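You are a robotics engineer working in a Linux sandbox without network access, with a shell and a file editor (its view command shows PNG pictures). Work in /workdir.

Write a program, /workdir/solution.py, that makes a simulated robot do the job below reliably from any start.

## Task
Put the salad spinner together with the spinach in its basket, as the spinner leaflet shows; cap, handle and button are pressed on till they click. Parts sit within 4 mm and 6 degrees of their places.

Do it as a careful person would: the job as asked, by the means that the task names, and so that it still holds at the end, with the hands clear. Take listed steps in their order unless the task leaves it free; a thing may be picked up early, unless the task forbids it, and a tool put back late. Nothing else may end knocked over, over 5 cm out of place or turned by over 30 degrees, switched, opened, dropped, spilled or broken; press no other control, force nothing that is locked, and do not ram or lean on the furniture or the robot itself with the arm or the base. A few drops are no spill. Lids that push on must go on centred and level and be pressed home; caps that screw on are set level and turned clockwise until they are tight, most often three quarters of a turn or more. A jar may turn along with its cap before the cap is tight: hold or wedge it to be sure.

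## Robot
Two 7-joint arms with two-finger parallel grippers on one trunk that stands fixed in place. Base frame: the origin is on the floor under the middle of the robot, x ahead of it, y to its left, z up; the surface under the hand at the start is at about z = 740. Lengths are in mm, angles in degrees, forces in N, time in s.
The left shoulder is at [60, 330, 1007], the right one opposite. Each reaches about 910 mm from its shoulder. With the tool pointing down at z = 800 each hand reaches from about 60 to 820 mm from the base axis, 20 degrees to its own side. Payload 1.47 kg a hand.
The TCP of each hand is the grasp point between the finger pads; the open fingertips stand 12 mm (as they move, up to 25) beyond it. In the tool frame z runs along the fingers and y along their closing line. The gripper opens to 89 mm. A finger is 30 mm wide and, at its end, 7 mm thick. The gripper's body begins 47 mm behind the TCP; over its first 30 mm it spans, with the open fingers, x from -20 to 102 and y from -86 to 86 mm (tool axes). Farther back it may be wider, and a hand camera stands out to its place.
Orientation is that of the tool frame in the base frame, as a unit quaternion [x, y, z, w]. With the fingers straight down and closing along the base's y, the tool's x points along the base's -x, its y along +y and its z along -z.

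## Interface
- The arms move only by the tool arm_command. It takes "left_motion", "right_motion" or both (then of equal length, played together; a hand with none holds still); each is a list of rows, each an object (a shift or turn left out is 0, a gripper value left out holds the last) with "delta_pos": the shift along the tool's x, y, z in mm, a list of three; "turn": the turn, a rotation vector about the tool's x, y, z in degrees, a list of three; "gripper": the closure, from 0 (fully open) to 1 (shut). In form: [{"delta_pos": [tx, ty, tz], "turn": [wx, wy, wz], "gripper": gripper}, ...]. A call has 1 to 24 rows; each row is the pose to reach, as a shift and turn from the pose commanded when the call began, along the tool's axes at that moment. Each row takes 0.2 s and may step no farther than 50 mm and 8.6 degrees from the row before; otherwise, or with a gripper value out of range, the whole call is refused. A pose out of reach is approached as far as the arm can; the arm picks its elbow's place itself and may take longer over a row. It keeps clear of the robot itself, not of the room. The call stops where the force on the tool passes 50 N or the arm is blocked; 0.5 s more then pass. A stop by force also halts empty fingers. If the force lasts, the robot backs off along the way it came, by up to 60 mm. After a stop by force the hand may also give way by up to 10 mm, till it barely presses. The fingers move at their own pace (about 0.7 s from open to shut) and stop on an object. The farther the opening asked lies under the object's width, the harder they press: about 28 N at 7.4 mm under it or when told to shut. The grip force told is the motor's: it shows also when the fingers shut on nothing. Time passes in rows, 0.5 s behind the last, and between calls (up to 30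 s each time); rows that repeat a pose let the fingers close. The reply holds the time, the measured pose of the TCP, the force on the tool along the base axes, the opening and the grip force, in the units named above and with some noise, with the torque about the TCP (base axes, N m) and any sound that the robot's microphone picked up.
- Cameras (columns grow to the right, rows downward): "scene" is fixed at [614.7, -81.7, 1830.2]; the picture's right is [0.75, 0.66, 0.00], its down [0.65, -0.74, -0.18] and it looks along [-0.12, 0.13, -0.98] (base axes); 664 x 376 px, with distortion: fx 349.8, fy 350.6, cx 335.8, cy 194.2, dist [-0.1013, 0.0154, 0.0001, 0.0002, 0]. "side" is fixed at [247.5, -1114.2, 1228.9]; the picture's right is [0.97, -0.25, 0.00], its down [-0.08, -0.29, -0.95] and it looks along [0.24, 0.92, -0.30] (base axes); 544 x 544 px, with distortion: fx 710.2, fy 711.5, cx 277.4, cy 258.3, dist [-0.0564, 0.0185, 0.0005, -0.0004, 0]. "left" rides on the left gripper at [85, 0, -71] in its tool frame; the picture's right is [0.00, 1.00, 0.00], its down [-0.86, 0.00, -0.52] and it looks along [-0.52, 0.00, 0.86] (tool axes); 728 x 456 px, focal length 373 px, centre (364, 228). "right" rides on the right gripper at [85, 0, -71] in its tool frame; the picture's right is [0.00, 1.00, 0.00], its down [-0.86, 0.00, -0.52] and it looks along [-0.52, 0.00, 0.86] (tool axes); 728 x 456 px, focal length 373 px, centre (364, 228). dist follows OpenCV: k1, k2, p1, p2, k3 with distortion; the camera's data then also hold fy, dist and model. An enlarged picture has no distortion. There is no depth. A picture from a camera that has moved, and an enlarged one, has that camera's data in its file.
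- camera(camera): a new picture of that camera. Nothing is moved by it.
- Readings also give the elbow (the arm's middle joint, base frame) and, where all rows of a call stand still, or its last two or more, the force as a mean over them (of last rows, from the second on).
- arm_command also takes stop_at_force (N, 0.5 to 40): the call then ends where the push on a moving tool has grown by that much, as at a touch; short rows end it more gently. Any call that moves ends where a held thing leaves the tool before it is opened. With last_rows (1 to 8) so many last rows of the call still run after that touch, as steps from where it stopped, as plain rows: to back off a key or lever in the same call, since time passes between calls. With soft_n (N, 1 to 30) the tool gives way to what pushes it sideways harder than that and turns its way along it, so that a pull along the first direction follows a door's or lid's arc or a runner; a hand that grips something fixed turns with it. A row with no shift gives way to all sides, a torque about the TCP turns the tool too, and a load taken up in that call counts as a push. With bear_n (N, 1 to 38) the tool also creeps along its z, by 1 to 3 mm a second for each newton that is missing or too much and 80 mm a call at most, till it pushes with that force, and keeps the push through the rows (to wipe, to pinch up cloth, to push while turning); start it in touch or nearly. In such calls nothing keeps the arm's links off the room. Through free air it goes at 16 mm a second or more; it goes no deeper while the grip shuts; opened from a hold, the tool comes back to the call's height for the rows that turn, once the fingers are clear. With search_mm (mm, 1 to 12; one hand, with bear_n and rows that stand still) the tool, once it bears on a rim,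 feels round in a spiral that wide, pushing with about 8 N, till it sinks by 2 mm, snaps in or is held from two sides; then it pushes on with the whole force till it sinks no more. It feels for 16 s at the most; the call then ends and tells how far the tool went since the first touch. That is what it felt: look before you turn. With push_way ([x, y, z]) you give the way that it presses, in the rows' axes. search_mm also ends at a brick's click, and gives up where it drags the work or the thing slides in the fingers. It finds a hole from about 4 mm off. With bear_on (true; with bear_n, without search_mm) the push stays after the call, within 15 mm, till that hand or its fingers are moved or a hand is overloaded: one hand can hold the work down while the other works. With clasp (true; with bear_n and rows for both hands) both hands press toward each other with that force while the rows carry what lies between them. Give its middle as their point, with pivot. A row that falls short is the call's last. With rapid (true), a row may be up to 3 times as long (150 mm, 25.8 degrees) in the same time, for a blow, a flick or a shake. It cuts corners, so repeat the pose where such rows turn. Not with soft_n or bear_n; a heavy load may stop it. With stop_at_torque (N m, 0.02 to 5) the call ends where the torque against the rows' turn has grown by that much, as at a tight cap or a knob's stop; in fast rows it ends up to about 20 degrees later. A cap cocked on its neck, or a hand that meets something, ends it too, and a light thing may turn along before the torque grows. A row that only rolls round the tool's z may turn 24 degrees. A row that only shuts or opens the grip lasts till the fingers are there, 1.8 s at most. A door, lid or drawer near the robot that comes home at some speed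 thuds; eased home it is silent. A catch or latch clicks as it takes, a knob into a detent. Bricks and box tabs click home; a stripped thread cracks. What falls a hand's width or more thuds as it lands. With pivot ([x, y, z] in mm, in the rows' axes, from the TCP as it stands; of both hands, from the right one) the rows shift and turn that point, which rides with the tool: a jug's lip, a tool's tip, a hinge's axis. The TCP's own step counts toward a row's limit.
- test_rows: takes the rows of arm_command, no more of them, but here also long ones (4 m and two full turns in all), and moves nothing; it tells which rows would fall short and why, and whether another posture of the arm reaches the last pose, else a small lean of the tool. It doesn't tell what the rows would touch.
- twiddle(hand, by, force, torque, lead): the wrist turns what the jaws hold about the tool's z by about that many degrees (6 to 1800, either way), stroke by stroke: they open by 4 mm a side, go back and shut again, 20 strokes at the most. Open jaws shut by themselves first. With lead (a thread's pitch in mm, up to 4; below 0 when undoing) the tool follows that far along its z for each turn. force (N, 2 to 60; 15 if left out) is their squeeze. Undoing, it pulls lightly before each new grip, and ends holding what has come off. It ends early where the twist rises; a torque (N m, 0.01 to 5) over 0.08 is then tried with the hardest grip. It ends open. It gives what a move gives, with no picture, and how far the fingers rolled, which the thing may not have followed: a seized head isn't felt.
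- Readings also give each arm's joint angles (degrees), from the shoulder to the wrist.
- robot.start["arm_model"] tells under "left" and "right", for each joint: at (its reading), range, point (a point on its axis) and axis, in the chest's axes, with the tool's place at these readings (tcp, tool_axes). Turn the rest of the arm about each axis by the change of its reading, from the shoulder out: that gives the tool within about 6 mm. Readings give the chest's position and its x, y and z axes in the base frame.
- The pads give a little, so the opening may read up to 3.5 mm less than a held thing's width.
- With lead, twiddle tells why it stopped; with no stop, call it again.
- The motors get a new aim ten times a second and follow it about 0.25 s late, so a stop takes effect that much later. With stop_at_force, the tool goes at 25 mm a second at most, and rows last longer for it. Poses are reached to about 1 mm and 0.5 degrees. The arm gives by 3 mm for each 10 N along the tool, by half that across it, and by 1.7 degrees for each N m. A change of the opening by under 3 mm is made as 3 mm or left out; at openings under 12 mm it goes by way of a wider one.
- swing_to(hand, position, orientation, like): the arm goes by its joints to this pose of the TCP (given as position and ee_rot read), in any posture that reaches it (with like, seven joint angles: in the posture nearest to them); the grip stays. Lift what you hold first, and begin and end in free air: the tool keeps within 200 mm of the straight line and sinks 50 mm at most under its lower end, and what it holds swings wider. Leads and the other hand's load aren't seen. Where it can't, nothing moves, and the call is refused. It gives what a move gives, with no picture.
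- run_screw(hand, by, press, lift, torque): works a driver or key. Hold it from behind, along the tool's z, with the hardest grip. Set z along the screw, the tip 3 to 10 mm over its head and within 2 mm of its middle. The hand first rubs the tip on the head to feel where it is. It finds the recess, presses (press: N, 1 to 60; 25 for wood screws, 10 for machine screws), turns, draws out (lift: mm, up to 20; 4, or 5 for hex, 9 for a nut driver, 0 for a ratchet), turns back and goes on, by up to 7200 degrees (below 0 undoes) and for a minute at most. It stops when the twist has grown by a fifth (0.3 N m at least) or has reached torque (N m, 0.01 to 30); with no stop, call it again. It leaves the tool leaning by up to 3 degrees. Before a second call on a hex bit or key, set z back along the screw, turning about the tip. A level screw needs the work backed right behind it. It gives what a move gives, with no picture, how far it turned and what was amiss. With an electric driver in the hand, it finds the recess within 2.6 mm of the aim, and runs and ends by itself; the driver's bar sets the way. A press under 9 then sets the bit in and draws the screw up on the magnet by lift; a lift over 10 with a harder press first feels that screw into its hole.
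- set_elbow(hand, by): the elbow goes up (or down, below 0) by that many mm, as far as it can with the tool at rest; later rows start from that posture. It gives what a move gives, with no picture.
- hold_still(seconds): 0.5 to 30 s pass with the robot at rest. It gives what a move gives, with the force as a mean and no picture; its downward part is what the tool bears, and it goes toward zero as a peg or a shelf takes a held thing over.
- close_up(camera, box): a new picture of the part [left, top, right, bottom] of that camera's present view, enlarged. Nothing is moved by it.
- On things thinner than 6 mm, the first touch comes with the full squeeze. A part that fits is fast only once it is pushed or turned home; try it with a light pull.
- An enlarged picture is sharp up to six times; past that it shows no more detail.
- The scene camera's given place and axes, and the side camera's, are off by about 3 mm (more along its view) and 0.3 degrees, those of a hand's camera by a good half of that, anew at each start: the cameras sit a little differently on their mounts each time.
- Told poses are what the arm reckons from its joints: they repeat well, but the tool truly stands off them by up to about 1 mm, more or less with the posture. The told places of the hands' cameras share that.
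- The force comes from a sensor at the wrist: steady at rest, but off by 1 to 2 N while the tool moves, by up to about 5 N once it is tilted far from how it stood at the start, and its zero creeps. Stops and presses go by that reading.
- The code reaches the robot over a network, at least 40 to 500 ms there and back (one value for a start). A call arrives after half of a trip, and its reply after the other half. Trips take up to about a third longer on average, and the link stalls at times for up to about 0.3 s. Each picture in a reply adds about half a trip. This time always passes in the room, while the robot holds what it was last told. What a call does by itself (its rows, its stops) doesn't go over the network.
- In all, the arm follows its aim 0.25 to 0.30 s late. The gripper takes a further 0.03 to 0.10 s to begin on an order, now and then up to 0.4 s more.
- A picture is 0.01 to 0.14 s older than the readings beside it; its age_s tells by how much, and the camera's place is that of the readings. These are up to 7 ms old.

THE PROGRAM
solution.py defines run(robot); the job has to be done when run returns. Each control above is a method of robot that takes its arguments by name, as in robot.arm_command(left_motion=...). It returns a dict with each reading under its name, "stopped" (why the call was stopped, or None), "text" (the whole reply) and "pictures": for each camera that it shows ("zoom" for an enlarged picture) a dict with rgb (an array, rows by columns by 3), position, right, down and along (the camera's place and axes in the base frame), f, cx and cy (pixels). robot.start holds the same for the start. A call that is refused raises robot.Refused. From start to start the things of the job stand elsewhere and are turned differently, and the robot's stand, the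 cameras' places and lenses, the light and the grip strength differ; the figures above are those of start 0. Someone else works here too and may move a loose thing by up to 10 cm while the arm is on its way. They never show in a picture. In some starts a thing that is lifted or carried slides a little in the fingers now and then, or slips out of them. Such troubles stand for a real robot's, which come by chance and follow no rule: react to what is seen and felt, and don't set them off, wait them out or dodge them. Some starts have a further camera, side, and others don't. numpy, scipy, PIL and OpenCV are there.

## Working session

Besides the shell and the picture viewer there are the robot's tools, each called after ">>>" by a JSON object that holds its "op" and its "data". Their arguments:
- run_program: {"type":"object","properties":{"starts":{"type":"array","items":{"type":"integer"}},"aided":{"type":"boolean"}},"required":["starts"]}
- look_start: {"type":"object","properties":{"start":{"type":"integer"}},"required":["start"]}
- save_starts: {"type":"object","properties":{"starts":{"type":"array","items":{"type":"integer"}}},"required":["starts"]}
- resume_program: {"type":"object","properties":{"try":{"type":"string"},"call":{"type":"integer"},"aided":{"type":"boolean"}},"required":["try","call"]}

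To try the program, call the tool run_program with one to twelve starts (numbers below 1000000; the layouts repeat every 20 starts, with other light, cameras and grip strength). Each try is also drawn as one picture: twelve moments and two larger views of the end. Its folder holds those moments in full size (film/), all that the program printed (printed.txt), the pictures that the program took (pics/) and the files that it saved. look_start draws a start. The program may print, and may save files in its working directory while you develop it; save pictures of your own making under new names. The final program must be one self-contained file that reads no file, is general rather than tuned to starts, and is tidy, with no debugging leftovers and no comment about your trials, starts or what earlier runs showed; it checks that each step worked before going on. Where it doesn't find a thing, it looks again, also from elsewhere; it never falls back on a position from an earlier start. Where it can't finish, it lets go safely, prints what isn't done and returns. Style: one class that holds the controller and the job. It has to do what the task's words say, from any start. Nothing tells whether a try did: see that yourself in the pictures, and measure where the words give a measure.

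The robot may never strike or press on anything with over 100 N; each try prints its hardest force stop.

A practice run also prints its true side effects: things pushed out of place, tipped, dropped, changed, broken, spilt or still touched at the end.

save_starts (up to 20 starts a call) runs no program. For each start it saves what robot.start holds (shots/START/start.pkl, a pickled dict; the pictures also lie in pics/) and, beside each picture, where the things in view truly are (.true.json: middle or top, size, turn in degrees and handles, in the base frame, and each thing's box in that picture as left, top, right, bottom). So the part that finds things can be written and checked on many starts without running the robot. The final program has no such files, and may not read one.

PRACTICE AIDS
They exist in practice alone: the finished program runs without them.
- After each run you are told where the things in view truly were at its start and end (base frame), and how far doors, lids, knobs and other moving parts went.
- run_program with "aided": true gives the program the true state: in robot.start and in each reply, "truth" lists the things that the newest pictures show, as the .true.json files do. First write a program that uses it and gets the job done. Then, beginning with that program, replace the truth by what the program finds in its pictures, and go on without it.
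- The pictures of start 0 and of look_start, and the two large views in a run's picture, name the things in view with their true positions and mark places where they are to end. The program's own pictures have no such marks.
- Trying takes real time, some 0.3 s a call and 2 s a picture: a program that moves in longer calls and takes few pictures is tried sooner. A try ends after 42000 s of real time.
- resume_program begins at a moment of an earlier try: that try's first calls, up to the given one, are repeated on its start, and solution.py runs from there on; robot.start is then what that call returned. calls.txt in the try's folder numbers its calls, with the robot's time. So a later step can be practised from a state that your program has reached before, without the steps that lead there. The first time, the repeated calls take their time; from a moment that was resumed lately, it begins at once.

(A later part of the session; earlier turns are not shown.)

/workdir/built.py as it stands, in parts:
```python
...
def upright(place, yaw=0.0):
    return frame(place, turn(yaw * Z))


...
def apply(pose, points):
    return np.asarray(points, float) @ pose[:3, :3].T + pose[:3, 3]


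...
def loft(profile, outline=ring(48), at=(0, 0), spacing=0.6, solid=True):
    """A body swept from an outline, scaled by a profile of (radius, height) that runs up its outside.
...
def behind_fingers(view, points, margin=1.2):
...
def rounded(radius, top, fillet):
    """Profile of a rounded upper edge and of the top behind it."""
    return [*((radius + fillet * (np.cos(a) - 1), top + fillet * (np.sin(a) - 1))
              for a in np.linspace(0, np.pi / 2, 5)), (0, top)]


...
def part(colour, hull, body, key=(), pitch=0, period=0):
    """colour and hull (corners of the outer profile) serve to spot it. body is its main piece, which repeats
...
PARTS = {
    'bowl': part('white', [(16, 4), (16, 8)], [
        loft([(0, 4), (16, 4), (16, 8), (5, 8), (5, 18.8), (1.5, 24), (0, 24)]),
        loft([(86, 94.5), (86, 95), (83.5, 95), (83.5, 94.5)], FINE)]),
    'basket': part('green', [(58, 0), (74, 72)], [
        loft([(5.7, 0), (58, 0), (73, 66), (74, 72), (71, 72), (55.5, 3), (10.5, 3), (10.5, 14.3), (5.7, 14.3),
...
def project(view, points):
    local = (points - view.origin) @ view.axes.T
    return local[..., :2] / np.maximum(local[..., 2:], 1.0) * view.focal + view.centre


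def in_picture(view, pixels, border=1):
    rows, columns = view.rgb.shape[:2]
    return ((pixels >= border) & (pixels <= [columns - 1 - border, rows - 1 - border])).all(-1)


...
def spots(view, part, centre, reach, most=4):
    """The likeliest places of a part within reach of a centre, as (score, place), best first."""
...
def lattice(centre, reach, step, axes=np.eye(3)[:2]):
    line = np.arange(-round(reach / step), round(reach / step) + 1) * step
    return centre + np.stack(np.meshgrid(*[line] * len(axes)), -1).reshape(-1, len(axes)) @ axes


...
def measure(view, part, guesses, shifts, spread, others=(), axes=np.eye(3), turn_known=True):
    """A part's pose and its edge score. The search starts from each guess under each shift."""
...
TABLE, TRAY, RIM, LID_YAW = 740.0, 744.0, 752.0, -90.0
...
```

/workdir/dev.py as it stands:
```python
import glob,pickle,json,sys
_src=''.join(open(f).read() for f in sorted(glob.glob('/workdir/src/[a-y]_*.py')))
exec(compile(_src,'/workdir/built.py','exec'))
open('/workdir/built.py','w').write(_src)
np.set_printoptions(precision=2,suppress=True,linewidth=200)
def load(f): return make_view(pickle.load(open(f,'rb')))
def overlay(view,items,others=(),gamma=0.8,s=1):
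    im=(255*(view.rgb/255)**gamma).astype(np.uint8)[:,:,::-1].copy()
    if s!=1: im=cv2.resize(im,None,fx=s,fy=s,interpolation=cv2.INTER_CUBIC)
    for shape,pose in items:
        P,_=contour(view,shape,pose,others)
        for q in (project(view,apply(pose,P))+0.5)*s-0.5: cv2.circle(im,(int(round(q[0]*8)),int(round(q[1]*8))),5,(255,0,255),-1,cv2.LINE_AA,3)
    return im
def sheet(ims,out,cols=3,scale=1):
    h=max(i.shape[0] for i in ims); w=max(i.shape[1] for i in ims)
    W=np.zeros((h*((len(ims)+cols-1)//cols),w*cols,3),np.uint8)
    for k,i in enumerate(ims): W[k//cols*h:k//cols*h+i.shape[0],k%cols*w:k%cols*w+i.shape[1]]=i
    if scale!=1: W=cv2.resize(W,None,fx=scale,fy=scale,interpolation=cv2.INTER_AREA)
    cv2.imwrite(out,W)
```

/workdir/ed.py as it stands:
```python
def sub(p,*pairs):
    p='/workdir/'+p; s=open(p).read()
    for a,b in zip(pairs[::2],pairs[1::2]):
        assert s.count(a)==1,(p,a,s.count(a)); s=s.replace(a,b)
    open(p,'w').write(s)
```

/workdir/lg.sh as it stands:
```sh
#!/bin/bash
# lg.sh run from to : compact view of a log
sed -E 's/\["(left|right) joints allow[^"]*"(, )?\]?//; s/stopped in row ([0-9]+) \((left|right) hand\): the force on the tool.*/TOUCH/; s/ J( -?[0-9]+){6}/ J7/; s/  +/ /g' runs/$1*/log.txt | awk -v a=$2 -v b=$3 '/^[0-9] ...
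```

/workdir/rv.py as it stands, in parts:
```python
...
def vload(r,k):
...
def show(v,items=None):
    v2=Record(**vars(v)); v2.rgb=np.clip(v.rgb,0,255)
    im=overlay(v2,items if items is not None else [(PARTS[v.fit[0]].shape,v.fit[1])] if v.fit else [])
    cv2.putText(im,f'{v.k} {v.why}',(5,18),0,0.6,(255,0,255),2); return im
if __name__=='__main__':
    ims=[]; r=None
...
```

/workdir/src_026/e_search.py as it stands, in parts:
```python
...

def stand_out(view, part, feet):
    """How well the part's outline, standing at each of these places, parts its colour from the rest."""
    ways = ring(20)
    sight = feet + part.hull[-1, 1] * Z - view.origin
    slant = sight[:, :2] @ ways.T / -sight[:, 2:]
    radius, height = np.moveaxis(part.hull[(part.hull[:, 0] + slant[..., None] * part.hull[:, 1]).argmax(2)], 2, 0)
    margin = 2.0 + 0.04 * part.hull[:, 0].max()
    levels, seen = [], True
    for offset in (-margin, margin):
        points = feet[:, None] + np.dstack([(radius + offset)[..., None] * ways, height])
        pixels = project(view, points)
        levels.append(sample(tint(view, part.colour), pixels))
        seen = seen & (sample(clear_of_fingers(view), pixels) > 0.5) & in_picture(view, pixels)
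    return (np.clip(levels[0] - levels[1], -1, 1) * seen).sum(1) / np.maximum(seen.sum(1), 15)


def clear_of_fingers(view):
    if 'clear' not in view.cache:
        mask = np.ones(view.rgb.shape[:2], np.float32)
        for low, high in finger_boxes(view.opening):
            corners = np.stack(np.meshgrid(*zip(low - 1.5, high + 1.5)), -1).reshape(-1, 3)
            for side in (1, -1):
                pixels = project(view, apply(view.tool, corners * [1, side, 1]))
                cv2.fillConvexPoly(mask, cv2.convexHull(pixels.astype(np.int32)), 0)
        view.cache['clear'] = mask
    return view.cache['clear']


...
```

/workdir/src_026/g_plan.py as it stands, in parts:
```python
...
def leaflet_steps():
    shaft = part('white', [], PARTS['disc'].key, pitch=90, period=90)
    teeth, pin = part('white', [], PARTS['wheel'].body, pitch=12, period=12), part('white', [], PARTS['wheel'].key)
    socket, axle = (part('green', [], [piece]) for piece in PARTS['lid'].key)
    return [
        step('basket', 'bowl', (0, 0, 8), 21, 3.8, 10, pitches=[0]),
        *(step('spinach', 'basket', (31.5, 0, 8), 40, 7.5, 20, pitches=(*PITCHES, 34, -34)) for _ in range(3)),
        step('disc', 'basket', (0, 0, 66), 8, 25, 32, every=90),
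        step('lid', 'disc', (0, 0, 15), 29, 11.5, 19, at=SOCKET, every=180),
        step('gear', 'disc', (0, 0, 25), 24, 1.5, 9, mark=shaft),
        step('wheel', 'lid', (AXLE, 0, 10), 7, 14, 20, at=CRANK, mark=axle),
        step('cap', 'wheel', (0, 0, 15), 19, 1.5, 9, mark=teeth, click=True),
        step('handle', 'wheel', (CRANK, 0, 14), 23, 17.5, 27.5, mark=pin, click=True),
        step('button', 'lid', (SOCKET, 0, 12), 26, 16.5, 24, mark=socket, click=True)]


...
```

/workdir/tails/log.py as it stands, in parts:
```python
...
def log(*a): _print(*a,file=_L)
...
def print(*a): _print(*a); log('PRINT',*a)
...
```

View /workdir/v.png

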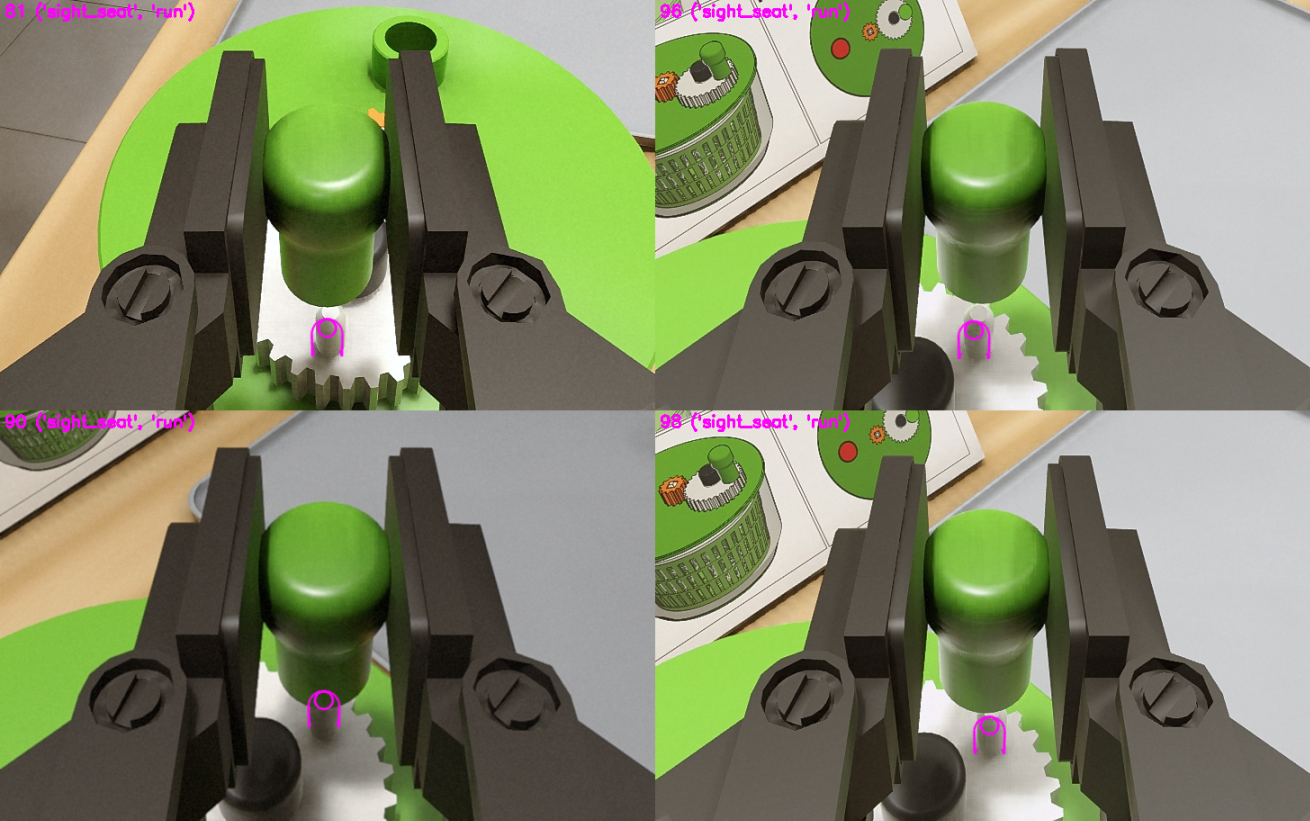

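```bash
cd /workdir && grep -H -B1 "SEAT " runs/02[356]*/log.txt | grep -A1 MEASURE | grep -v "^--" | paste - - | sed -E 's/runs\///; s/\/log.txt.*score/ score/; s/ z [0-9.]+ err.*SEAT/ SEAT/; s/ z [0-9.]+//; s/lean.*//' | awk '{print $5, $0}' | sort -s -k1,1 | cut -d' ' -f2- | grep -v handle | awk '{printf "%s %s %s %s %s %s | ", $5,$3,$9,$10,$11,$14} NR%3==0{print ""}'; echo; cat > t20.py <<'E'
from rv import *
import re
def truth(v,name): return [t for t in v.truth if t['name'].endswith(name)][0]
for f in sorted(glob.glob('runs/02[0356]*/log.txt')):
    r=f.split('/')[1]
    for k in re.findall(r'SEAT handle #(\d+)',open(f).read()):
        v=vload(r,int(k)); P={n:p for n,p,s in v.poses}; t=truth(v,'wheel')
        others=[(PARTS[n].shape,P[n]) for n in ('cap','handle','gear')]
        out=[]
        tp=upright(t['centre'],t['yaw']); tpin=apply(tp,[21,0,0])[:2]
        out.append('prior %s'%np.round(apply(P['wheel'],[21,0,0])[:2]-tpin,1))
        for nm,mark,oth in (('pin',part('white',[],PARTS['wheel'].key),others),('all',part('white',[],PARTS['wheel'].shape),others)):
            pose,s=measure(v,mark,[P['wheel']],lattice(np.zeros(3),6,.75),[2,2,.4,0,0,0],oth)
            out.append('%s %.2f %s'%(nm,s,np.round(apply(pose,[21,0,0])[:2]-tpin,1)))
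        print(r,k,*out)
E
python3 t20.py
```

```text
button 0.70 [ 0.2 -0.6 -0.2 | button 0.68 [-1.3 0.4 -0.5]  | button 0.67 [-0.2 -0.8 -0.5]  | 
button 0.71 [-0.6 0.3 -0.5]  | button 0.70 [ 0.7 0.9 0.4 | button 0.70 [-0.6 -0.9 -0.5]  | 
button 0.71 [-0.4 -0.4 -0.5]  | button 0.73 [-0.5 -0.7 -0.5]  | button 0.71 [ 0.3 -0.1 0.1 | 
cap 0.80 [ 0.3 -0. -0.2 | cap 0.68 [-1. -0.2 -0.5]  | cap 0.71 [ 0.3 -0.7 0.3 | 
cap 0.78 [ 0.7 0.5 0.2 | cap 0.76 [ 0.8 0.4 -0.0 | cap 0.66 [-0.3 -0.3 -0.5]  | 
cap 0.78 [-1.3 0.8 -0.5]  | cap 0.76 [ 0.7 -0.3 0.3 | cap 0.75 [ 0.8 -0.3 0.3 | 
gear 0.60 [-0.3 0.2 0.5]  | gear 0.61 [-1.1 0.1 0.5]  | gear 0.58 [-0.1 -1.2 0.5]  | 
gear 0.55 [ 1.2 -0.5 -1.3 | gear 0.45 [ 0.8 -1. 3.1 | gear 0.52 [ 0.7 -0.3 2.1 | 
gear 0.45 [0.3 0. 0.5]  | gear 0.45 [ 0.8 -1.4 0.1 | gear 0.62 [0.4 0.4 0.5]  | 
wheel 0.62 [-0.1 -0.3 -0.5]  | wheel 0.71 [-0. -0.5 -0.5]  | wheel 0.71 [ 0.6 -1.5 0.2 | 
wheel 0.65 [ 0.8 -0.5 0.3 | wheel 0.71 [ 0.8 -0.8 -0.1 | wheel 0.70 [ 0.5 -1.2 0.9 | 
wheel 0.69 [ 0.1 -0.4 -0.2 | wheel 0.56 [ 0.7 -0.1 -0.3 | wheel 0.69 [ 0.6 -2. 0.5 | 
wheel 0.76 [-0.5 0.4 -0.5]  | 
020_start0 78 prior [-0.3  0. ] pin 0.35 [ 0.7 -4. ] all 0.53 [ 0.1 -0.5]
020_start0 82 prior [-0.  -4.9] pin 0.69 [ 0.7 -0.1] all 0.48 [ 0.7 -0.3]
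023_start0 82 prior [-0.1  0.4] pin 0.74 [0.4 0.9] all 0.45 [0.5 0.4]
023_start4 88 prior [-1.3 -0. ] pin 0.62 [-0.7  0.8] all 0.34 [-0.6  0.4]
025_start5 90 prior [-0. -1.] pin 0.63 [-0.1  0.5] all 0.42 [ 0.5 -0.5]
026_start0 78 prior [-1.   0.4] pin 0.36 [-1.8  3.6] all 0.51 [0.6 0.2]
026_start1 92 prior [0.4 0.6] pin 0.50 [ 1.1 -0.7] all 0.56 [0.7 0.4]
026_start3 80 prior [ 0.2 -0.2] pin 0.66 [0.3 0.4] all 0.49 [0.2 0.4]
026_start7 82 prior [-0.1 -0.4] pin 0.00 [-6.1 -6.4] all 0.00 [-5.1 -6.3]
026_start8 96 prior [0.1 0.2] pin 0.37 [-0.3  3.3] all 0.60 [ 1.7 -0.5]
026_start8 98 prior [0.1 3.3] pin 0.24 [-1.7  2.8] all 0.50 [ 0.5 -0.5]
026_start9 81 prior [-0.6 -0.6] pin 0.37 [ 0.2 -3.7] all 0.56 [ 0.1 -0. ]
026_start9 83 prior [ 1.2 -3.7] pin 0.17 [ 0.8 -4.8] all 0.55 [ 0.2 -0.5]
```

```bash
cd /workdir && cat > sv.py <<'E'
from rv import *
def seatview(r,k):
    v=vload(r,k); P={n:p for n,p,s in v.poses}
    pose,s=measure(v,part('white',[],PARTS['wheel'].shape),[P['wheel']],lattice(np.zeros(3),6,.75),[2,2,.4,0,0,0],[(PARTS[n].shape,P[n]) for n in ('cap','handle','gear')])
    return show(v,[(PARTS['wheel'].shape,pose)])
ims=[seatview(*a) for a in [('026_start7',82),('026_start8',96),('023_start4',88),('025_start5',90)]]
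sheet(ims,'/workdir/v.png',2,0.8)
E
python3 sv.py; n=$(grep -B400 "SEAT handle" runs/026_start7/log.txt | grep -E "^[0-9]+ " | tail -1 | cut -d' ' -f1); ./lg.sh 026_start7 $((n-12)) $((n+8)) 170
```

```text
288 448s r take/travel 8 [ 319.8 -288.4 903.4] yaw 103 lean 12 F [-0.5 -0.3 0.1] o 88.8 0.1 J7 79 
289 450s r take/travel/set_fingers 1 [ 319.8 -287.3 903.4] yaw 103 lean 12 F [-0.2 0. -0.1] o 31.6 0.0 J7 79 
290 454s r take/travel/feel 20 [ 320.7 -287.5 806.8] yaw 103 lean 12 F [0. 0. 0.1] o 31.6 0.0 J7 71 
 MEASURE inspect take handle #80 score 0.75 z 751.8 err [-0.5 0.6 -0.9] yaw 0.0 lean 82.5/82 true [317.0, -267.0, 755.0]
292 456s r take 2 [ 319.1 -286.1 803.3] yaw 99 lean 10 F [0.1 0. 0. ] o 31.6 0.1 J7 77 
293 460s r take/feel 14 [ 319.5 -286.2 773.2] yaw 99 lean 10 F [ 0.1 0.2 -0.2] o 31.6 0.1 J7 71 ['TOUCH']
294 460s r take/rise 1 [ 319.8 -286.3 774.1] yaw 99 lean 10 F [0. 0.1 0. ] o 31.6 0.1 J7 72 
295 462s r take/grasp/set_fingers 1 [ 319.7 -286.3 774. ] yaw 99 lean 10 F [ 0. 0. -0.1] o 22.8 28.1 J7 72 
296 463s r take/rise 3 [ 319.4 -286.6 794.3] yaw 99 lean 10 F [-0.3 0.2 -0.1] o 22.8 27.7 J7 75 
297 464s r put/travel 1 [ 319.1 -286.5 798. ] yaw 99 lean 10 F [ 0. -0.1 -0.6] o 22.8 27.5 J7 76 
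298 468s r put/travel 17 [397.2 -59.9 933.6] yaw 109 lean 72 F [ 0.1 2.3 -1.5] o 22.8 28.1 J7 151 
 MEASURE measure_hold put handle #81 score 0.83 z 893.2 err [0.4 0.3 0.2] yaw 0.0 lean 0.9/1 true [402.0, -76.0, 911.0]
 MEASURE sight_seat run wheel #82 score 0.00 z 839.0 err [-5.9 -6.4 -0.5] yaw -0.6 lean 0.0/0 true [406.0, -68.0, 853.0]
 SEAT handle #82 False z 839.0 err [ 0.1 -0.4 -0.5] yaw -0.6 lean 0.0/0 true [406.0, -68.0, 853.0]
 MEASURE bowl_near watch_spinner bowl #83 score 0.45 z 740.1 err [-0.4 -2.4 -0.4] yaw 0.0 lean 0.0/0 true [407.0, -25.0, 788.0]
302 470s r put 2 [403.4 -74. 930.3] yaw 108 lean 71 F [ 0.4 1.9 -1.4] o 22.8 27.6 J7 150 
303 471s r put 2 [402.1 -74.2 925.7] yaw 109 lean 71 F [ 0.6 1.8 -1.1] o 22.8 27.9 J7 151 
304 475s r put/insert/feel 19 [402.4 -74.2 893.8] yaw 109 lean 72 F [ 0.7 2. -0.4] o 22.8 28.1 J7 153 ['TOUCH']
305 476s r put/let_go/set_fingers 1 [402.3 -74.2 893.7] yaw 109 lean 72 F [ 0.5 1.9 -1.3] o 32.5 0.0 J7 153 
306 478s r put/let_go/rise 4 [402.3 -73.7 924.3] yaw 109 lean 71 F [ 0.2 1.8 -1.4] o 32.5 0.1 J7 151 
```

View /workdir/v.png

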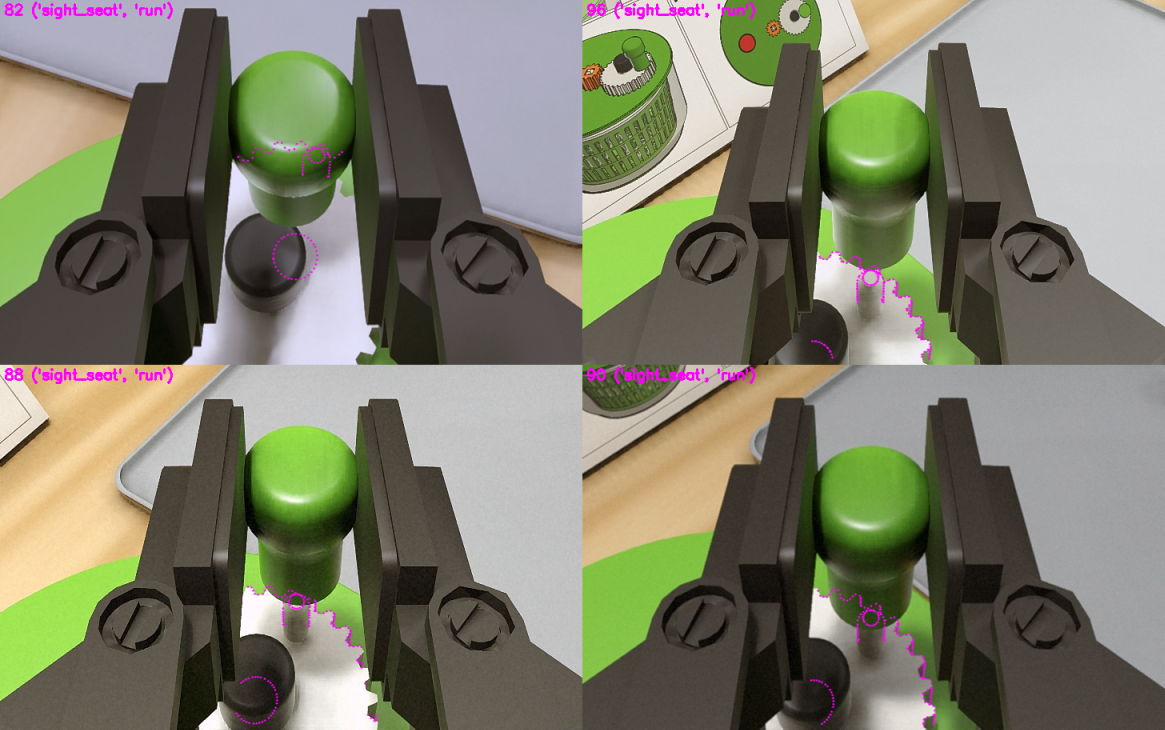

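```bash
cd /workdir && cat > t20.py <<'E'
from rv import *
import re
def truth(v,name): return [t for t in v.truth if t['name'].endswith(name)][0]
capb=loft([(9.5,14),*rounded(9.5,29,2)])
for f in sorted(glob.glob('runs/02[0356]*/log.txt')):
    r=f.split('/')[1]
    for k in re.findall(r'SEAT handle #(\d+)',open(f).read()):
        v=vload(r,int(k)); P={n:p for n,p,s in v.poses}; t=truth(v,'wheel')
        others=[(PARTS[n].shape,P[n]) for n in ('handle','gear','cap')]
        out=[]
        tp=upright(t['centre'],t['yaw']); tpin=apply(tp,[21,0,0])[:2]
        out.append('prior %s'%np.round(apply(P['wheel'],[21,0,0])[:2]-tpin,1))
        for nm,mark,oth in (('all',part('white',[],PARTS['wheel'].shape),others),('+cap',part('white',[],PARTS['wheel'].shape+[capb]),others[:2]),('+cap+cov',part('white',[],PARTS['wheel'].shape+[capb]),others)):
            pose,s=measure(v,mark,[P['wheel']],lattice(np.zeros(3),6,.75),[2,2,.4,0,0,0],oth)
            out.append('%s %.2f %s'%(nm,s,np.round(apply(pose,[21,0,0])[:2]-tpin,1)))
        print(r,k,*out)
E
python3 t20.py
```

```text
020_start0 78 prior [-0.3  0. ] all 0.53 [ 0.1 -0.5] +cap 0.48 [ 0.1 -0.5] +cap+cov 0.48 [ 0.1 -0.5]
020_start0 82 prior [-0.  -4.9] all 0.48 [ 0.7 -0.3] +cap 0.36 [ 0.7 -0.3] +cap+cov 0.36 [ 0.7 -0.3]
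023_start0 82 prior [-0.1  0.4] all 0.45 [0.5 0.4] +cap 0.40 [0.5 0.4] +cap+cov 0.40 [0.5 0.4]
023_start4 88 prior [-1.3 -0. ] all 0.34 [-0.6  0.4] +cap 0.57 [-0.6  0.4] +cap+cov 0.51 [-0.6  0.4]
025_start5 90 prior [-0. -1.] all 0.42 [ 0.5 -0.5] +cap 0.53 [ 0.6 -0.5] +cap+cov 0.39 [ 0.5 -0.5]
026_start0 78 prior [-1.   0.4] all 0.51 [0.6 0.2] +cap 0.58 [0.6 0.2] +cap+cov 0.57 [0.6 0.2]
026_start1 92 prior [0.4 0.6] all 0.56 [0.7 0.4] +cap 0.53 [0.7 0.4] +cap+cov 0.51 [0.7 0.4]
026_start3 80 prior [ 0.2 -0.2] all 0.49 [0.2 0.4] +cap 0.17 [-5.4 -0.9] +cap+cov 0.17 [-5.4 -0.9]
026_start7 82 prior [-0.1 -0.4] all 0.00 [-5.1 -6.3] +cap 0.23 [ 0.5 -0.3] +cap+cov 0.00 [-6.2 -6.5]
026_start8 96 prior [0.1 0.2] all 0.60 [ 1.7 -0.5] +cap 0.69 [ 1.7 -0.4] +cap+cov 0.69 [ 1.7 -0.5]
026_start8 98 prior [0.1 3.3] all 0.50 [ 0.5 -0.5] +cap 0.46 [ 0.5 -0.5] +cap+cov 0.46 [ 0.5 -0.5]
026_start9 81 prior [-0.6 -0.6] all 0.56 [ 0.1 -0. ] +cap 0.51 [ 0.1 -0.1] +cap+cov 0.51 [ 0.1 -0.1]
026_start9 83 prior [ 1.2 -3.7] all 0.55 [ 0.2 -0.5] +cap 0.50 [ 0.1 -0.5] +cap+cov 0.49 [ 0.1 -0.5]
```

```bash
cd /workdir && python3 - <<'E'
from ed import sub
sub('src/g_plan.py', """    teeth, pin = part('white', [], PARTS['wheel'].body, pitch=12, period=12), part('white', [], PARTS['wheel'].key)
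""","""    teeth = part('white', [], PARTS['wheel'].body, pitch=12, period=12)
    crank = part('white', [], PARTS['wheel'].shape)
""","mark=pin","mark=crank")
E
n=$(grep -B400 "wheel is not seen" runs/026_start1/log.txt | grep -E "^[0-9]+ " | tail -1 | cut -d' ' -f1); ./lg.sh 026_start1 $((n-14)) $((n+46)) 150 | grep -v "set_fingers\|SPOTS review"
```

```text
226 410s r take/feel 10 [ 484.2 -147.8 782.5] yaw -132 lean 0 F [-0.5 -0.1 0.6] o 15.5 0.1 J7 -37 ['TOUCH']
227 411s r take/rise 1 [ 484.2 -148.1 783.6] yaw -132 lean 0 F [-0.7 0. 0.5] o 15.5 0.1 J7 -37 
229 414s r take/rise 3 [ 484.2 -148.4 803.7] yaw -132 lean 0 F [-0.6 0.1 0.1] o 6.7 26.9 J7 -35 
230 415s r put/travel 1 [ 484.5 -147.6 807.2] yaw -132 lean 0 F [-0.6 -0.2 0.4] o 6.7 27.3 J7 -34 
231 418s r put/travel 9 [582.9 -64.3 920.2] yaw -88 lean 0 F [-0.6 0. 0.4] o 6.7 27.9 J7 -72 
 MEASURE measure_hold put wheel #68 score 0.14 z 880.2 err [-1.3 0.9 0.7] yaw -4.1 lean 0.3/3 true [580.0, -43.0, 893.0]
 MEASURE measure_hold put wheel #68 score 0.11 z 887.1 err [ 1.5 -8.8 7.4] yaw -4.6 lean 9.4/3 true [580.0, -43.0, 893.0]
 MEASURE sight_seat run lid #69 score 0.71 z 829.0 err [ 0.8 -0.8 -0.5] yaw -0.1 lean 0.0/0 true [580.0, 27.0, 846.0]
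 SEAT wheel #69 True z 829.0 err [ 0.8 -0.8 -0.5] yaw -0.1 lean 0.0/0 true [580.0, 27.0, 846.0]
234 421s r put 3 [582.9 -37.1 917.3] yaw -88 lean 0 F [-0.8 0.3 0. ] o 6.7 27.9 J7 -71 
235 422s r put 2 [583.9 -36.5 912. ] yaw -89 lean 0 F [-0.3 -0.1 0.5] o 6.7 27.6 J7 -70 
236 427s r put/insert/feel 20 [583.7 -37.6 878.8] yaw -88 lean 0 F [-0.8 0.1 1.5] o 6.7 27.9 J7 -71 ['TOUCH']
238 430s r put/let_go/rise 4 [583.1 -37.9 908.7] yaw -88 lean 0 F [-0.6 0.3 0.6] o 16.0 0.0 J7 -70 
239 431s r confirm/look_at/travel 3 [582.1 -16.5 983. ] yaw -90 lean 16 F [-0.6 0.3 0.8] o 16.0 0.1 J7 -75 
 MEASURE inspect confirm wheel #70 score 0.68 z 838.4 err [ 0.1 -0.2 -1.1] yaw 0.1 lean 0.5/0 true [581.0, -16.0, 853.0]
NOTDONE True wheel z 838.4 err [ 0.1 -0.2 -1.1] yaw 0.1 lean 0.5/0 true [581.0, -16.0, 853.0]
PRINT Trying again: the wheel is not seen on its seat.
242 435s r confirm/look_at/travel 1 [581.8 -18.7 982.5] yaw -90 lean 16 F [-0.7 0. 0.3] o 88.8 0.1 J7 -75 
 MEASURE inspect confirm wheel #71 score 0.65 z 838.3 err [-0.3 -0.4 -1.2] yaw -0.1 lean 0.5/0 true [581.0, -16.0, 853.0]
NOTDONE True wheel z 838.3 err [-0.3 -0.4 -1.2] yaw -0.1 lean 0.5/0 true [581.0, -16.0, 853.0]
244 438s r take/travel 4 [584.1 -43.2 904.1] yaw -83 lean 12 F [-0.7 0.1 0.4] o 88.8 0.0 J7 -68 
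 MEASURE inspect take wheel #72 score 0.63 z 839.0 err [ 0.3 -0.3 -0.5] yaw -0.1 lean 0.3/0 true [581.0, -16.0, 853.0]
247 443s r take 1 [584.3 -43.3 901.8] yaw -83 lean 13 F [-0.5 0.1 0.2] o 16.4 0.1 J7 -68 
248 445s r take/feel 9 [584.8 -42.3 880.9] yaw -83 lean 12 F [-0.8 0. 0.5] o 16.4 0.0 J7 -68 
250 448s r take/rise 3 [584.4 -42.8 900.3] yaw -83 lean 12 F [-0.8 -0.1 -0.2] o 6.7 27.5 J7 -68 
251 449s r put/travel 2 [584.6 -42.3 922.5] yaw -83 lean 12 F [-0.8 0.1 -0.1] o 6.7 27.8 J7 -68 
252 451s r put/travel 1 [583.9 -66.2 923. ] yaw -88 lean 12 F [-0.7 0.1 0. ] o 6.7 28.1 J7 -66 
 MEASURE measure_hold put wheel #73 score 0.73 z 881.2 err [-0.1 -0.8 -0.3] yaw -0.6 lean 0.7/1 true [583.0, -39.0, 895.0]
 MEASURE sight_seat run lid #74 score 0.70 z 829.1 err [ 0.5 -1.2 -0.4] yaw 0.9 lean 0.0/0 true [579.0, 27.0, 846.0]
 SEAT wheel #74 True z 829.0 err [ 0.5 -1.2 -0.5] yaw 0.9 lean 0.0/0 true [579.0, 27.0, 846.0]
255 453s r put 3 [581.8 -41.8 919.3] yaw -89 lean 12 F [-0.9 -0.2 0. ] o 6.7 27.6 J7 -63 
256 455s r put 2 [582.3 -41.8 915.4] yaw -89 lean 13 F [-0.8 0. 0.4] o 6.7 27.4 J7 -63 
257 460s r put/insert/feel 21 [582. -43.2 881.2] yaw -89 lean 12 F [-0.3 0.3 0.9] o 6.7 28.0 J7 -63 ['TOUCH']
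259 463s r put/let_go/rise 4 [581.6 -43.2 911.3] yaw -89 lean 12 F [-0.7 0.1 0.3] o 16.0 0.0 J7 -63 
260 465s r confirm/look_at/travel 6 [579.2 -17.8 982.8] yaw -120 lean 16 F [-0.3 0. 0.5] o 16.0 0.1 J7 -43 
 MEASURE inspect confirm wheel #75 score 0.66 z 838.7 err [-0.4 0.4 -0.8] yaw 0.1 lean 0.3/0 true [581.0, -17.0, 853.0]
DONE True wheel z 839.0 err [-0.4 0.4 -0.5] yaw 0.1 lean 0.0/0 true [581.0, -17.0, 853.0]
263 469s r gauge_base/look_at/travel 1 [574.5 -27.5 987.8] yaw -120 lean 21 F [-0.7 -0.1 0.4] o 88.8 0.1 J7 -46 
 MEASURE inspect gauge_base wheel #76 score 0.78 z 838.4 err [-0.2 0.4 -1.1] yaw 0.0 lean 0.1/0 true [581.0, -17.0, 853.0]
265 475s r hand_for/park/travel 21 [ 581.3 -234.3 1036.6] yaw 90 lean 24 F [-0.6 0.3 -0.1] o 88.8 0.0 J7 78 
266 478s l find/unwind 14 [ 399.3 259.6 1060.5] yaw 168 lean 0 F [-0.3 -0.1 0.3] o 88.8 0.0 J7 25 
267 SWING left [13.0, -25.7, -1.1, 126.4, -0.4, 79.3, 0.5] None
268 482s l find/look_at/travel 5 [ 514.6 298.2 1039.4] yaw 180 lean 31 F [-0.3 -0.5 0.5] o 88.8 0.1 J7 8 
 SPOTS search cap #77 40 0.00@511,257 0.00@525,257 0.00@540,257 0.00@554,257 0.00@569,257 
 SPOTS search cap #77 330 0.45@492,35 0.43@496,49 0.38@391,259 0.37@391,170 0.35@391,215 
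 SPOTS identify cap #78 10 0.51@492,35 
 MEASURE pose_near identify cap #78 score 0.28 z 743.9 err [-29.9 306.2 0.4] yaw 0.0 lean 0.0/0 true [523.0, -267.0, 751.0]
 MEASURE pose_near identify cap #78 score 0.50 z 754.1 err [-30.8 308.5 2.7] yaw 0.0 lean 93.2/0 true [523.0, -267.0, 751.0]
 SPOTS identify cap #79 10 0.51@494,44 
 MEASURE pose_near identify cap #79 score 0.26 z 744.0 err [-27.7 306.9 0.5] yaw 0.0 lean 0.0/0 true [523.0, -267.0, 751.0]
 MEASURE pose_near identify cap #79 score 0.53 z 754.0 err [-28.6 313.4 2.4] yaw 0.0 lean 94.9/0 true [523.0, -267.0, 751.0]
272 490s l hand_for/park/travel 14 [ 581.5 289.3 1038.7] yaw -90 lean 24 F [-0.3 -0.4 0.4] o 88.8 0.0 J7 78 
PRINT Trying again: there is no way to take the cap.
273 494s r gauge_base/look_at/travel 11 [569.3 -11.8 988. ] yaw 150 lean 21 F [-0.9 0.3 0.3] o 88.8 0.1 J7 69 
 MEASURE inspect gauge_base wheel #80 score 0.73 z 838.8 err [-0.1 1. -0.7] yaw 0.1 lean 0.1/0 true [581.0, -17.0, 853.0]
275 498s r find/unwind 9 [ 399.9 -258.3 1060.5] yaw -169 lean 0 F [-0.6 0.2 0.1] o 88.8 0.0 J7 22 
276 SWING right [12.6, -25.6, -0.8, 126.1, -0.2, 79.6, 0.3] None
277 504s r find/look_at/travel 9 [ 462.6 28.9 1037.7] yaw -150 lean 31 F [-0.5 0.1 0.5] o 88.8 0.0 J7 18 
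 SPOTS search cap #81 40 0.00@454,6 0.00@468,6 0.00@483,6 0.00@498,6 0.00@512,6 
 SPOTS search cap #81 330 0.56@523,-265 0.35@390,7 0.34@200,301 0.33@521,-249 0.31@391,22 
 SPOTS identify cap #82 10 0.80@523,-266 
 MEASURE pose_near identify cap #82 score 0.94 z 742.4 err [ 0.7 0.7 -1.1] yaw 0.0 lean 0.1/0 true [523.0, -267.0, 751.0]
 SPOTS search handle #81 120 0.06@397,-136 0.05@420,-160 0.04@493,-357 0.03@573,-333 0.03@385,-183 
280 511s r take/travel 19 [ 524.3 -267.1 896.4] yaw 75 lean 0 F [-0.8 0. 0.2] o 88.8 0.0 J7 113 
282 517s r take/travel/feel 20 [ 523.8 -266.3 797. ] yaw 75 lean 0 F [-0.6 0.3 0.6] o 27.5 0.1 J7 115 
 MEASURE inspect take cap #83 score 0.90 z 742.9 err [ 0.8 1. -0.6] yaw 0.0 lean 0.3/0 true [523.0, -267.0, 751.0]
284 519s r take 1 [ 523.4 -265.9 793.9] yaw 75 lean 0 F [-0.6 0.2 0.5] o 27.5 0.1 J7 115 
285 522s r take/feel 10 [ 523.9 -266. 769.4] yaw 75 lean 0 F [-0.7 -0.1 1.5] o 27.5 0.2 J7 116 
```

```bash
cd /workdir && grep -E "cap #([0-9]|[12][0-9]) " runs/026_start1/log.txt | cut -c1-150; k=$(grep -E "MEASURE pose_near identify cap" runs/026_start1/log.txt | head -2 | tail -1 | sed -E 's/.*#([0-9]+).*/\1/'); python3 rv.py 2 0.8 026_start1:68 $k 79 77
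```

```text
  SPOTS search cap #2 650 0.38@691,-103 0.36@472,-101 0.33@391,208 0.32@429,339 0.31@499,-103 
  SPOTS search cap #4 650 0.41@496,-639 0.40@554,-640 0.39@510,-639 0.39@482,-639 0.39@458,-639 
  SPOTS identify cap #14 10 0.47@507,-639 
  MEASURE pose_near identify cap #14 score 0.03 z 743.9 err [ -16.3 -375.1    0.4] yaw 0.0 lean 0.0/0 true [523.0, -267.0, 751.0]
  MEASURE pose_near identify cap #14 score 0.32 z 748.5 err [ -23.4 -369.5    3.8] yaw 0.0 lean 32.0/0 true [523.0, -267.0, 751.0]
  SPOTS identify cap #15 10 0.46@563,-639 
  MEASURE pose_near identify cap #15 score 0.06 z 744.1 err [  45.3 -375.1    0.6] yaw 0.0 lean 0.0/0 true [523.0, -267.0, 751.0]
  MEASURE pose_near identify cap #15 score 0.25 z 748.9 err [  44.9 -369.2    4.3] yaw 0.0 lean 31.2/0 true [523.0, -267.0, 751.0]
  SPOTS identify cap #16 10 0.47@507,-639 
  MEASURE pose_near identify cap #16 score 0.01 z 744.1 err [ -17.2 -375.     0.6] yaw 0.0 lean 0.0/0 true [523.0, -267.0, 751.0]
  MEASURE pose_near identify cap #16 score 0.38 z 748.5 err [ -23.3 -369.4    3.9] yaw 0.0 lean 31.3/0 true [523.0, -267.0, 751.0]
  SPOTS identify cap #17 10 0.44@487,-639 
  MEASURE pose_near identify cap #17 score 0.00 z 744.3 err [ -39.5 -374.7    0.8] yaw 0.0 lean 0.0/0 true [523.0, -267.0, 751.0]
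  MEASURE pose_near identify cap #17 score 0.44 z 753.0 err [ -41.  -370.5    2. ] yaw 0.0 lean 90.1/0 true [523.0, -267.0, 751.0]
```

View /workdir/v.png

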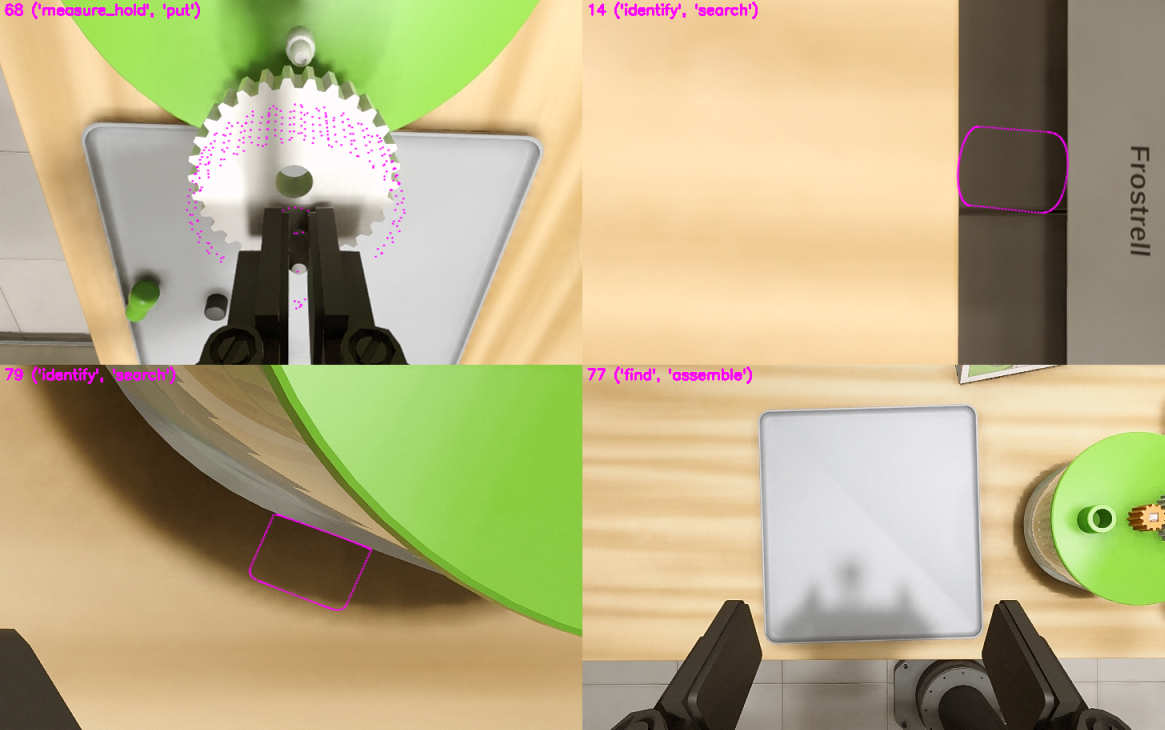

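```bash
cd /workdir && cat > t21.py <<'E'
from rv import *
import re
ims=[]
for r in ['026_start1','026_start0','026_start3','026_start7','026_start8','026_start9','025_start5','023_start4']:
    v=vload(r,4); t=[t for t in v.truth if t['name'].endswith('cap')]
    if not t: print(r,'no truth'); continue
    c=np.array(t[0]['centre']); u=project(v,c).astype(int)
    crop=np.clip(v.rgb[u[1]-25:u[1]+25,u[0]-25:u[0]+25],0,255).astype(np.uint8)
    ims.append(cv2.resize(crop,None,fx=6,fy=6,interpolation=cv2.INTER_CUBIC))
    print(r,v.rgb[u[1],u[0]],v.rgb[u[1]-15,u[0]],[(round(s,2),p[:2].round()) for s,p in spots(v,PARTS['cap'],np.array([*c[:2],TRAY]),6,1)])
cv2.imwrite('v.png',np.vstack([np.hstack(ims[:4]),np.hstack(ims[4:8])])[...,::-1])
E
python3 t21.py
```

```text
026_start1 [147.63 146.4  145.01] [238.24 237.4  237.37] [(np.float64(0.21), array([ 523., -267.]))]
026_start0 [95.18 93.34 91.33] [173.05 174.64 175.4 ] [(np.float64(0.88), array([ 656., -282.]))]
026_start3 [95.22 96.07 96.63] [187.23 188.22 192.3 ] [(np.float64(0.97), array([ 632., -341.]))]
026_start7 [86.46 81.33 86.5 ] [129.22 126.73 141.55] [(np.float64(0.71), array([ 501., -413.]))]
026_start8 [110.55 109.8  107.61] [181.91 183.33 184.77] [(np.float64(0.68), array([ 549., -259.]))]
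026_start9 [119.7  117.36 112.87] [213.69 211.65 213.65] [(np.float64(0.79), array([ 638., -289.]))]
025_start5 [96.56 96.82 95.66] [180.52 180.67 181.75] [(np.float64(0.93), array([ 576., -307.]))]
023_start4 [96.51 92.08 90.47] [187.94 189.06 193.01] [(np.float64(0.85), array([ 627., -366.]))]
```

View /workdir/v.png

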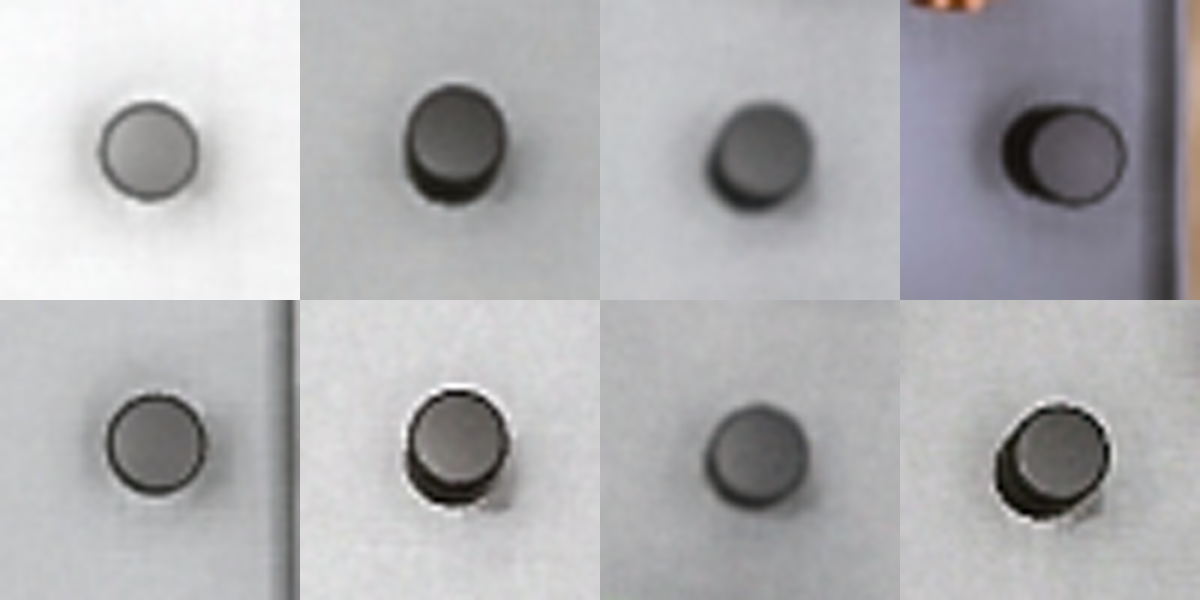

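```bash
cd /workdir && cat dev.py | head -40; cat > t22.py <<'E'
from rv import *
import dev,re,sys
G=dev.spots.__globals__
views=[]
for f in sorted(glob.glob('runs/02[03456]*/v004.pkl')):
    r=f.split('/')[1]
    if r[:3] in('020',): continue
    for k in (2,4):
        v=vload(r,k); v.r=r; views.append(v)
def evaluate(label,names):
    for name in names:
        rows=[]
        for v in views:
            v.cache={}
            T=[np.array(t['centre']) for t in v.truth if t['name'].endswith(name)]
            T=[c for c in T if in_picture(v,project(v,c),15) and not behind_fingers(v,c[None],10)[0] and c[1]*v.origin[1]>0]
            if not T: continue
            S=spots(v,PARTS[name],np.array([520,0,TRAY]),650,most=7)
            tol=25 if name=='handle' else 8
            false=[s for s,p in S if min(np.linalg.norm((p-c)[:2]) for c in T)>35]
            for c in T:
                tr=[s for s,p in S if np.linalg.norm((p-c)[:2])<tol]
                rows.append((max(tr,default=0),max(false,default=0),sum(f>max(tr,default=0) for f in false)))
        rows=np.array(rows); print(label,name,'true min/med %.2f %.2f'%(rows[:,0].min(),np.median(rows[:,0])),'false med/max %.2f %.2f'%(np.median(rows[:,1]),rows[:,1].max()),'worst rank',int(rows[:,2].max()),'n',len(rows),flush=True)
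if __name__=='__main__':
    evaluate('old',['cap'])
    _t=G['tint']
    def tint2(view,colour):
        if colour=='black' and colour not in view.cache:
            r,g,b=cv2.split(cv2.GaussianBlur(view.rgb,(0,0),0.8))
            view.cache[colour]=np.float32(-2*np.log(np.maximum(np.maximum(r,g),b)+15)-_t(view,'leaf'))
        return _t(view,colour)
    G['tint']=tint2
    evaluate('log',['cap'])
    import inspect
    src=open('src/e_search.py').read(); src=src[src.index('def stand_out'):src.index('def clear_of')]
    old="    return (np.clip(levels[0] - levels[1], -1, 1) * seen).sum(1) / np.maximum(seen.sum(1), 15)\n"
    evaluate('mean',['spinach','gear','wheel','handle','button','disc'])
    exec(src.replace(old,"""    contrast = np.clip(levels[0] - levels[1], 0, 1)
    return ((np.sqrt(contrast) * seen).sum(1) / np.maximum(seen.sum(1), 15)) ** 2
"""),G)
    evaluate('sqrt',['cap','spinach','gear','wheel','handle','button','disc'])
E
python3 t22.py
```

```text
import glob,pickle,json,sys
_src=''.join(open(f).read() for f in sorted(glob.glob('/workdir/src/[a-y]_*.py')))
exec(compile(_src,'/workdir/built.py','exec'))
open('/workdir/built.py','w').write(_src)
np.set_printoptions(precision=2,suppress=True,linewidth=200)
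def load(f): return make_view(pickle.load(open(f,'rb')))
def overlay(view,items,others=(),gamma=0.8,s=1):
    im=(255*(view.rgb/255)**gamma).astype(np.uint8)[:,:,::-1].copy()
    if s!=1: im=cv2.resize(im,None,fx=s,fy=s,interpolation=cv2.INTER_CUBIC)
    for shape,pose in items:
        P,_=contour(view,shape,pose,others)
        for q in (project(view,apply(pose,P))+0.5)*s-0.5: cv2.circle(im,(int(round(q[0]*8)),int(round(q[1]*8))),5,(255,0,255),-1,cv2.LINE_AA,3)
    return im
def sheet(ims,out,cols=3,scale=1):
    h=max(i.shape[0] for i in ims); w=max(i.shape[1] for i in ims)
    W=np.zeros((h*((len(ims)+cols-1)//cols),w*cols,3),np.uint8)
    for k,i in enumerate(ims): W[k//cols*h:k//cols*h+i.shape[0],k%cols*w:k%cols*w+i.shape[1]]=i
    if scale!=1: W=cv2.resize(W,None,fx=scale,fy=scale,interpolation=cv2.INTER_AREA)
    cv2.imwrite(out,W)
old cap true min/med 0.00 0.85 false med/max 0.41 0.56 worst rank 7 n 13
log cap true min/med 0.76 1.00 false med/max 0.62 0.71 worst rank 0 n 13
mean spinach true min/med 0.78 0.89 false med/max 0.43 0.65 worst rank 0 n 41
mean gear true min/med 0.58 0.71 false med/max 0.18 0.35 worst rank 0 n 15
mean wheel true min/med 1.00 1.00 false med/max 0.96 0.97 worst rank 0 n 9
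mean handle true min/med 0.50 0.68 false med/max 0.31 0.49 worst rank 0 n 14
mean button true min/med 0.85 0.99 false med/max 0.21 0.45 worst rank 0 n 13
mean disc true min/med 1.00 1.00 false med/max 0.57 0.70 worst rank 0 n 11
sqrt cap true min/med 0.75 1.00 false med/max 0.53 0.63 worst rank 0 n 13
sqrt spinach true min/med 0.76 0.88 false med/max 0.34 0.53 worst rank 0 n 41
sqrt gear true min/med 0.51 0.71 false med/max 0.13 0.19 worst rank 0 n 15
sqrt wheel true min/med 1.00 1.00 false med/max 0.95 0.97 worst rank 0 n 9
sqrt handle true min/med 0.33 0.54 false med/max 0.14 0.36 worst rank 0 n 14
sqrt button true min/med 0.84 0.99 false med/max 0.07 0.23 worst rank 0 n 13
sqrt disc true min/med 1.00 1.00 false med/max 0.53 0.62 worst rank 0 n 11
```

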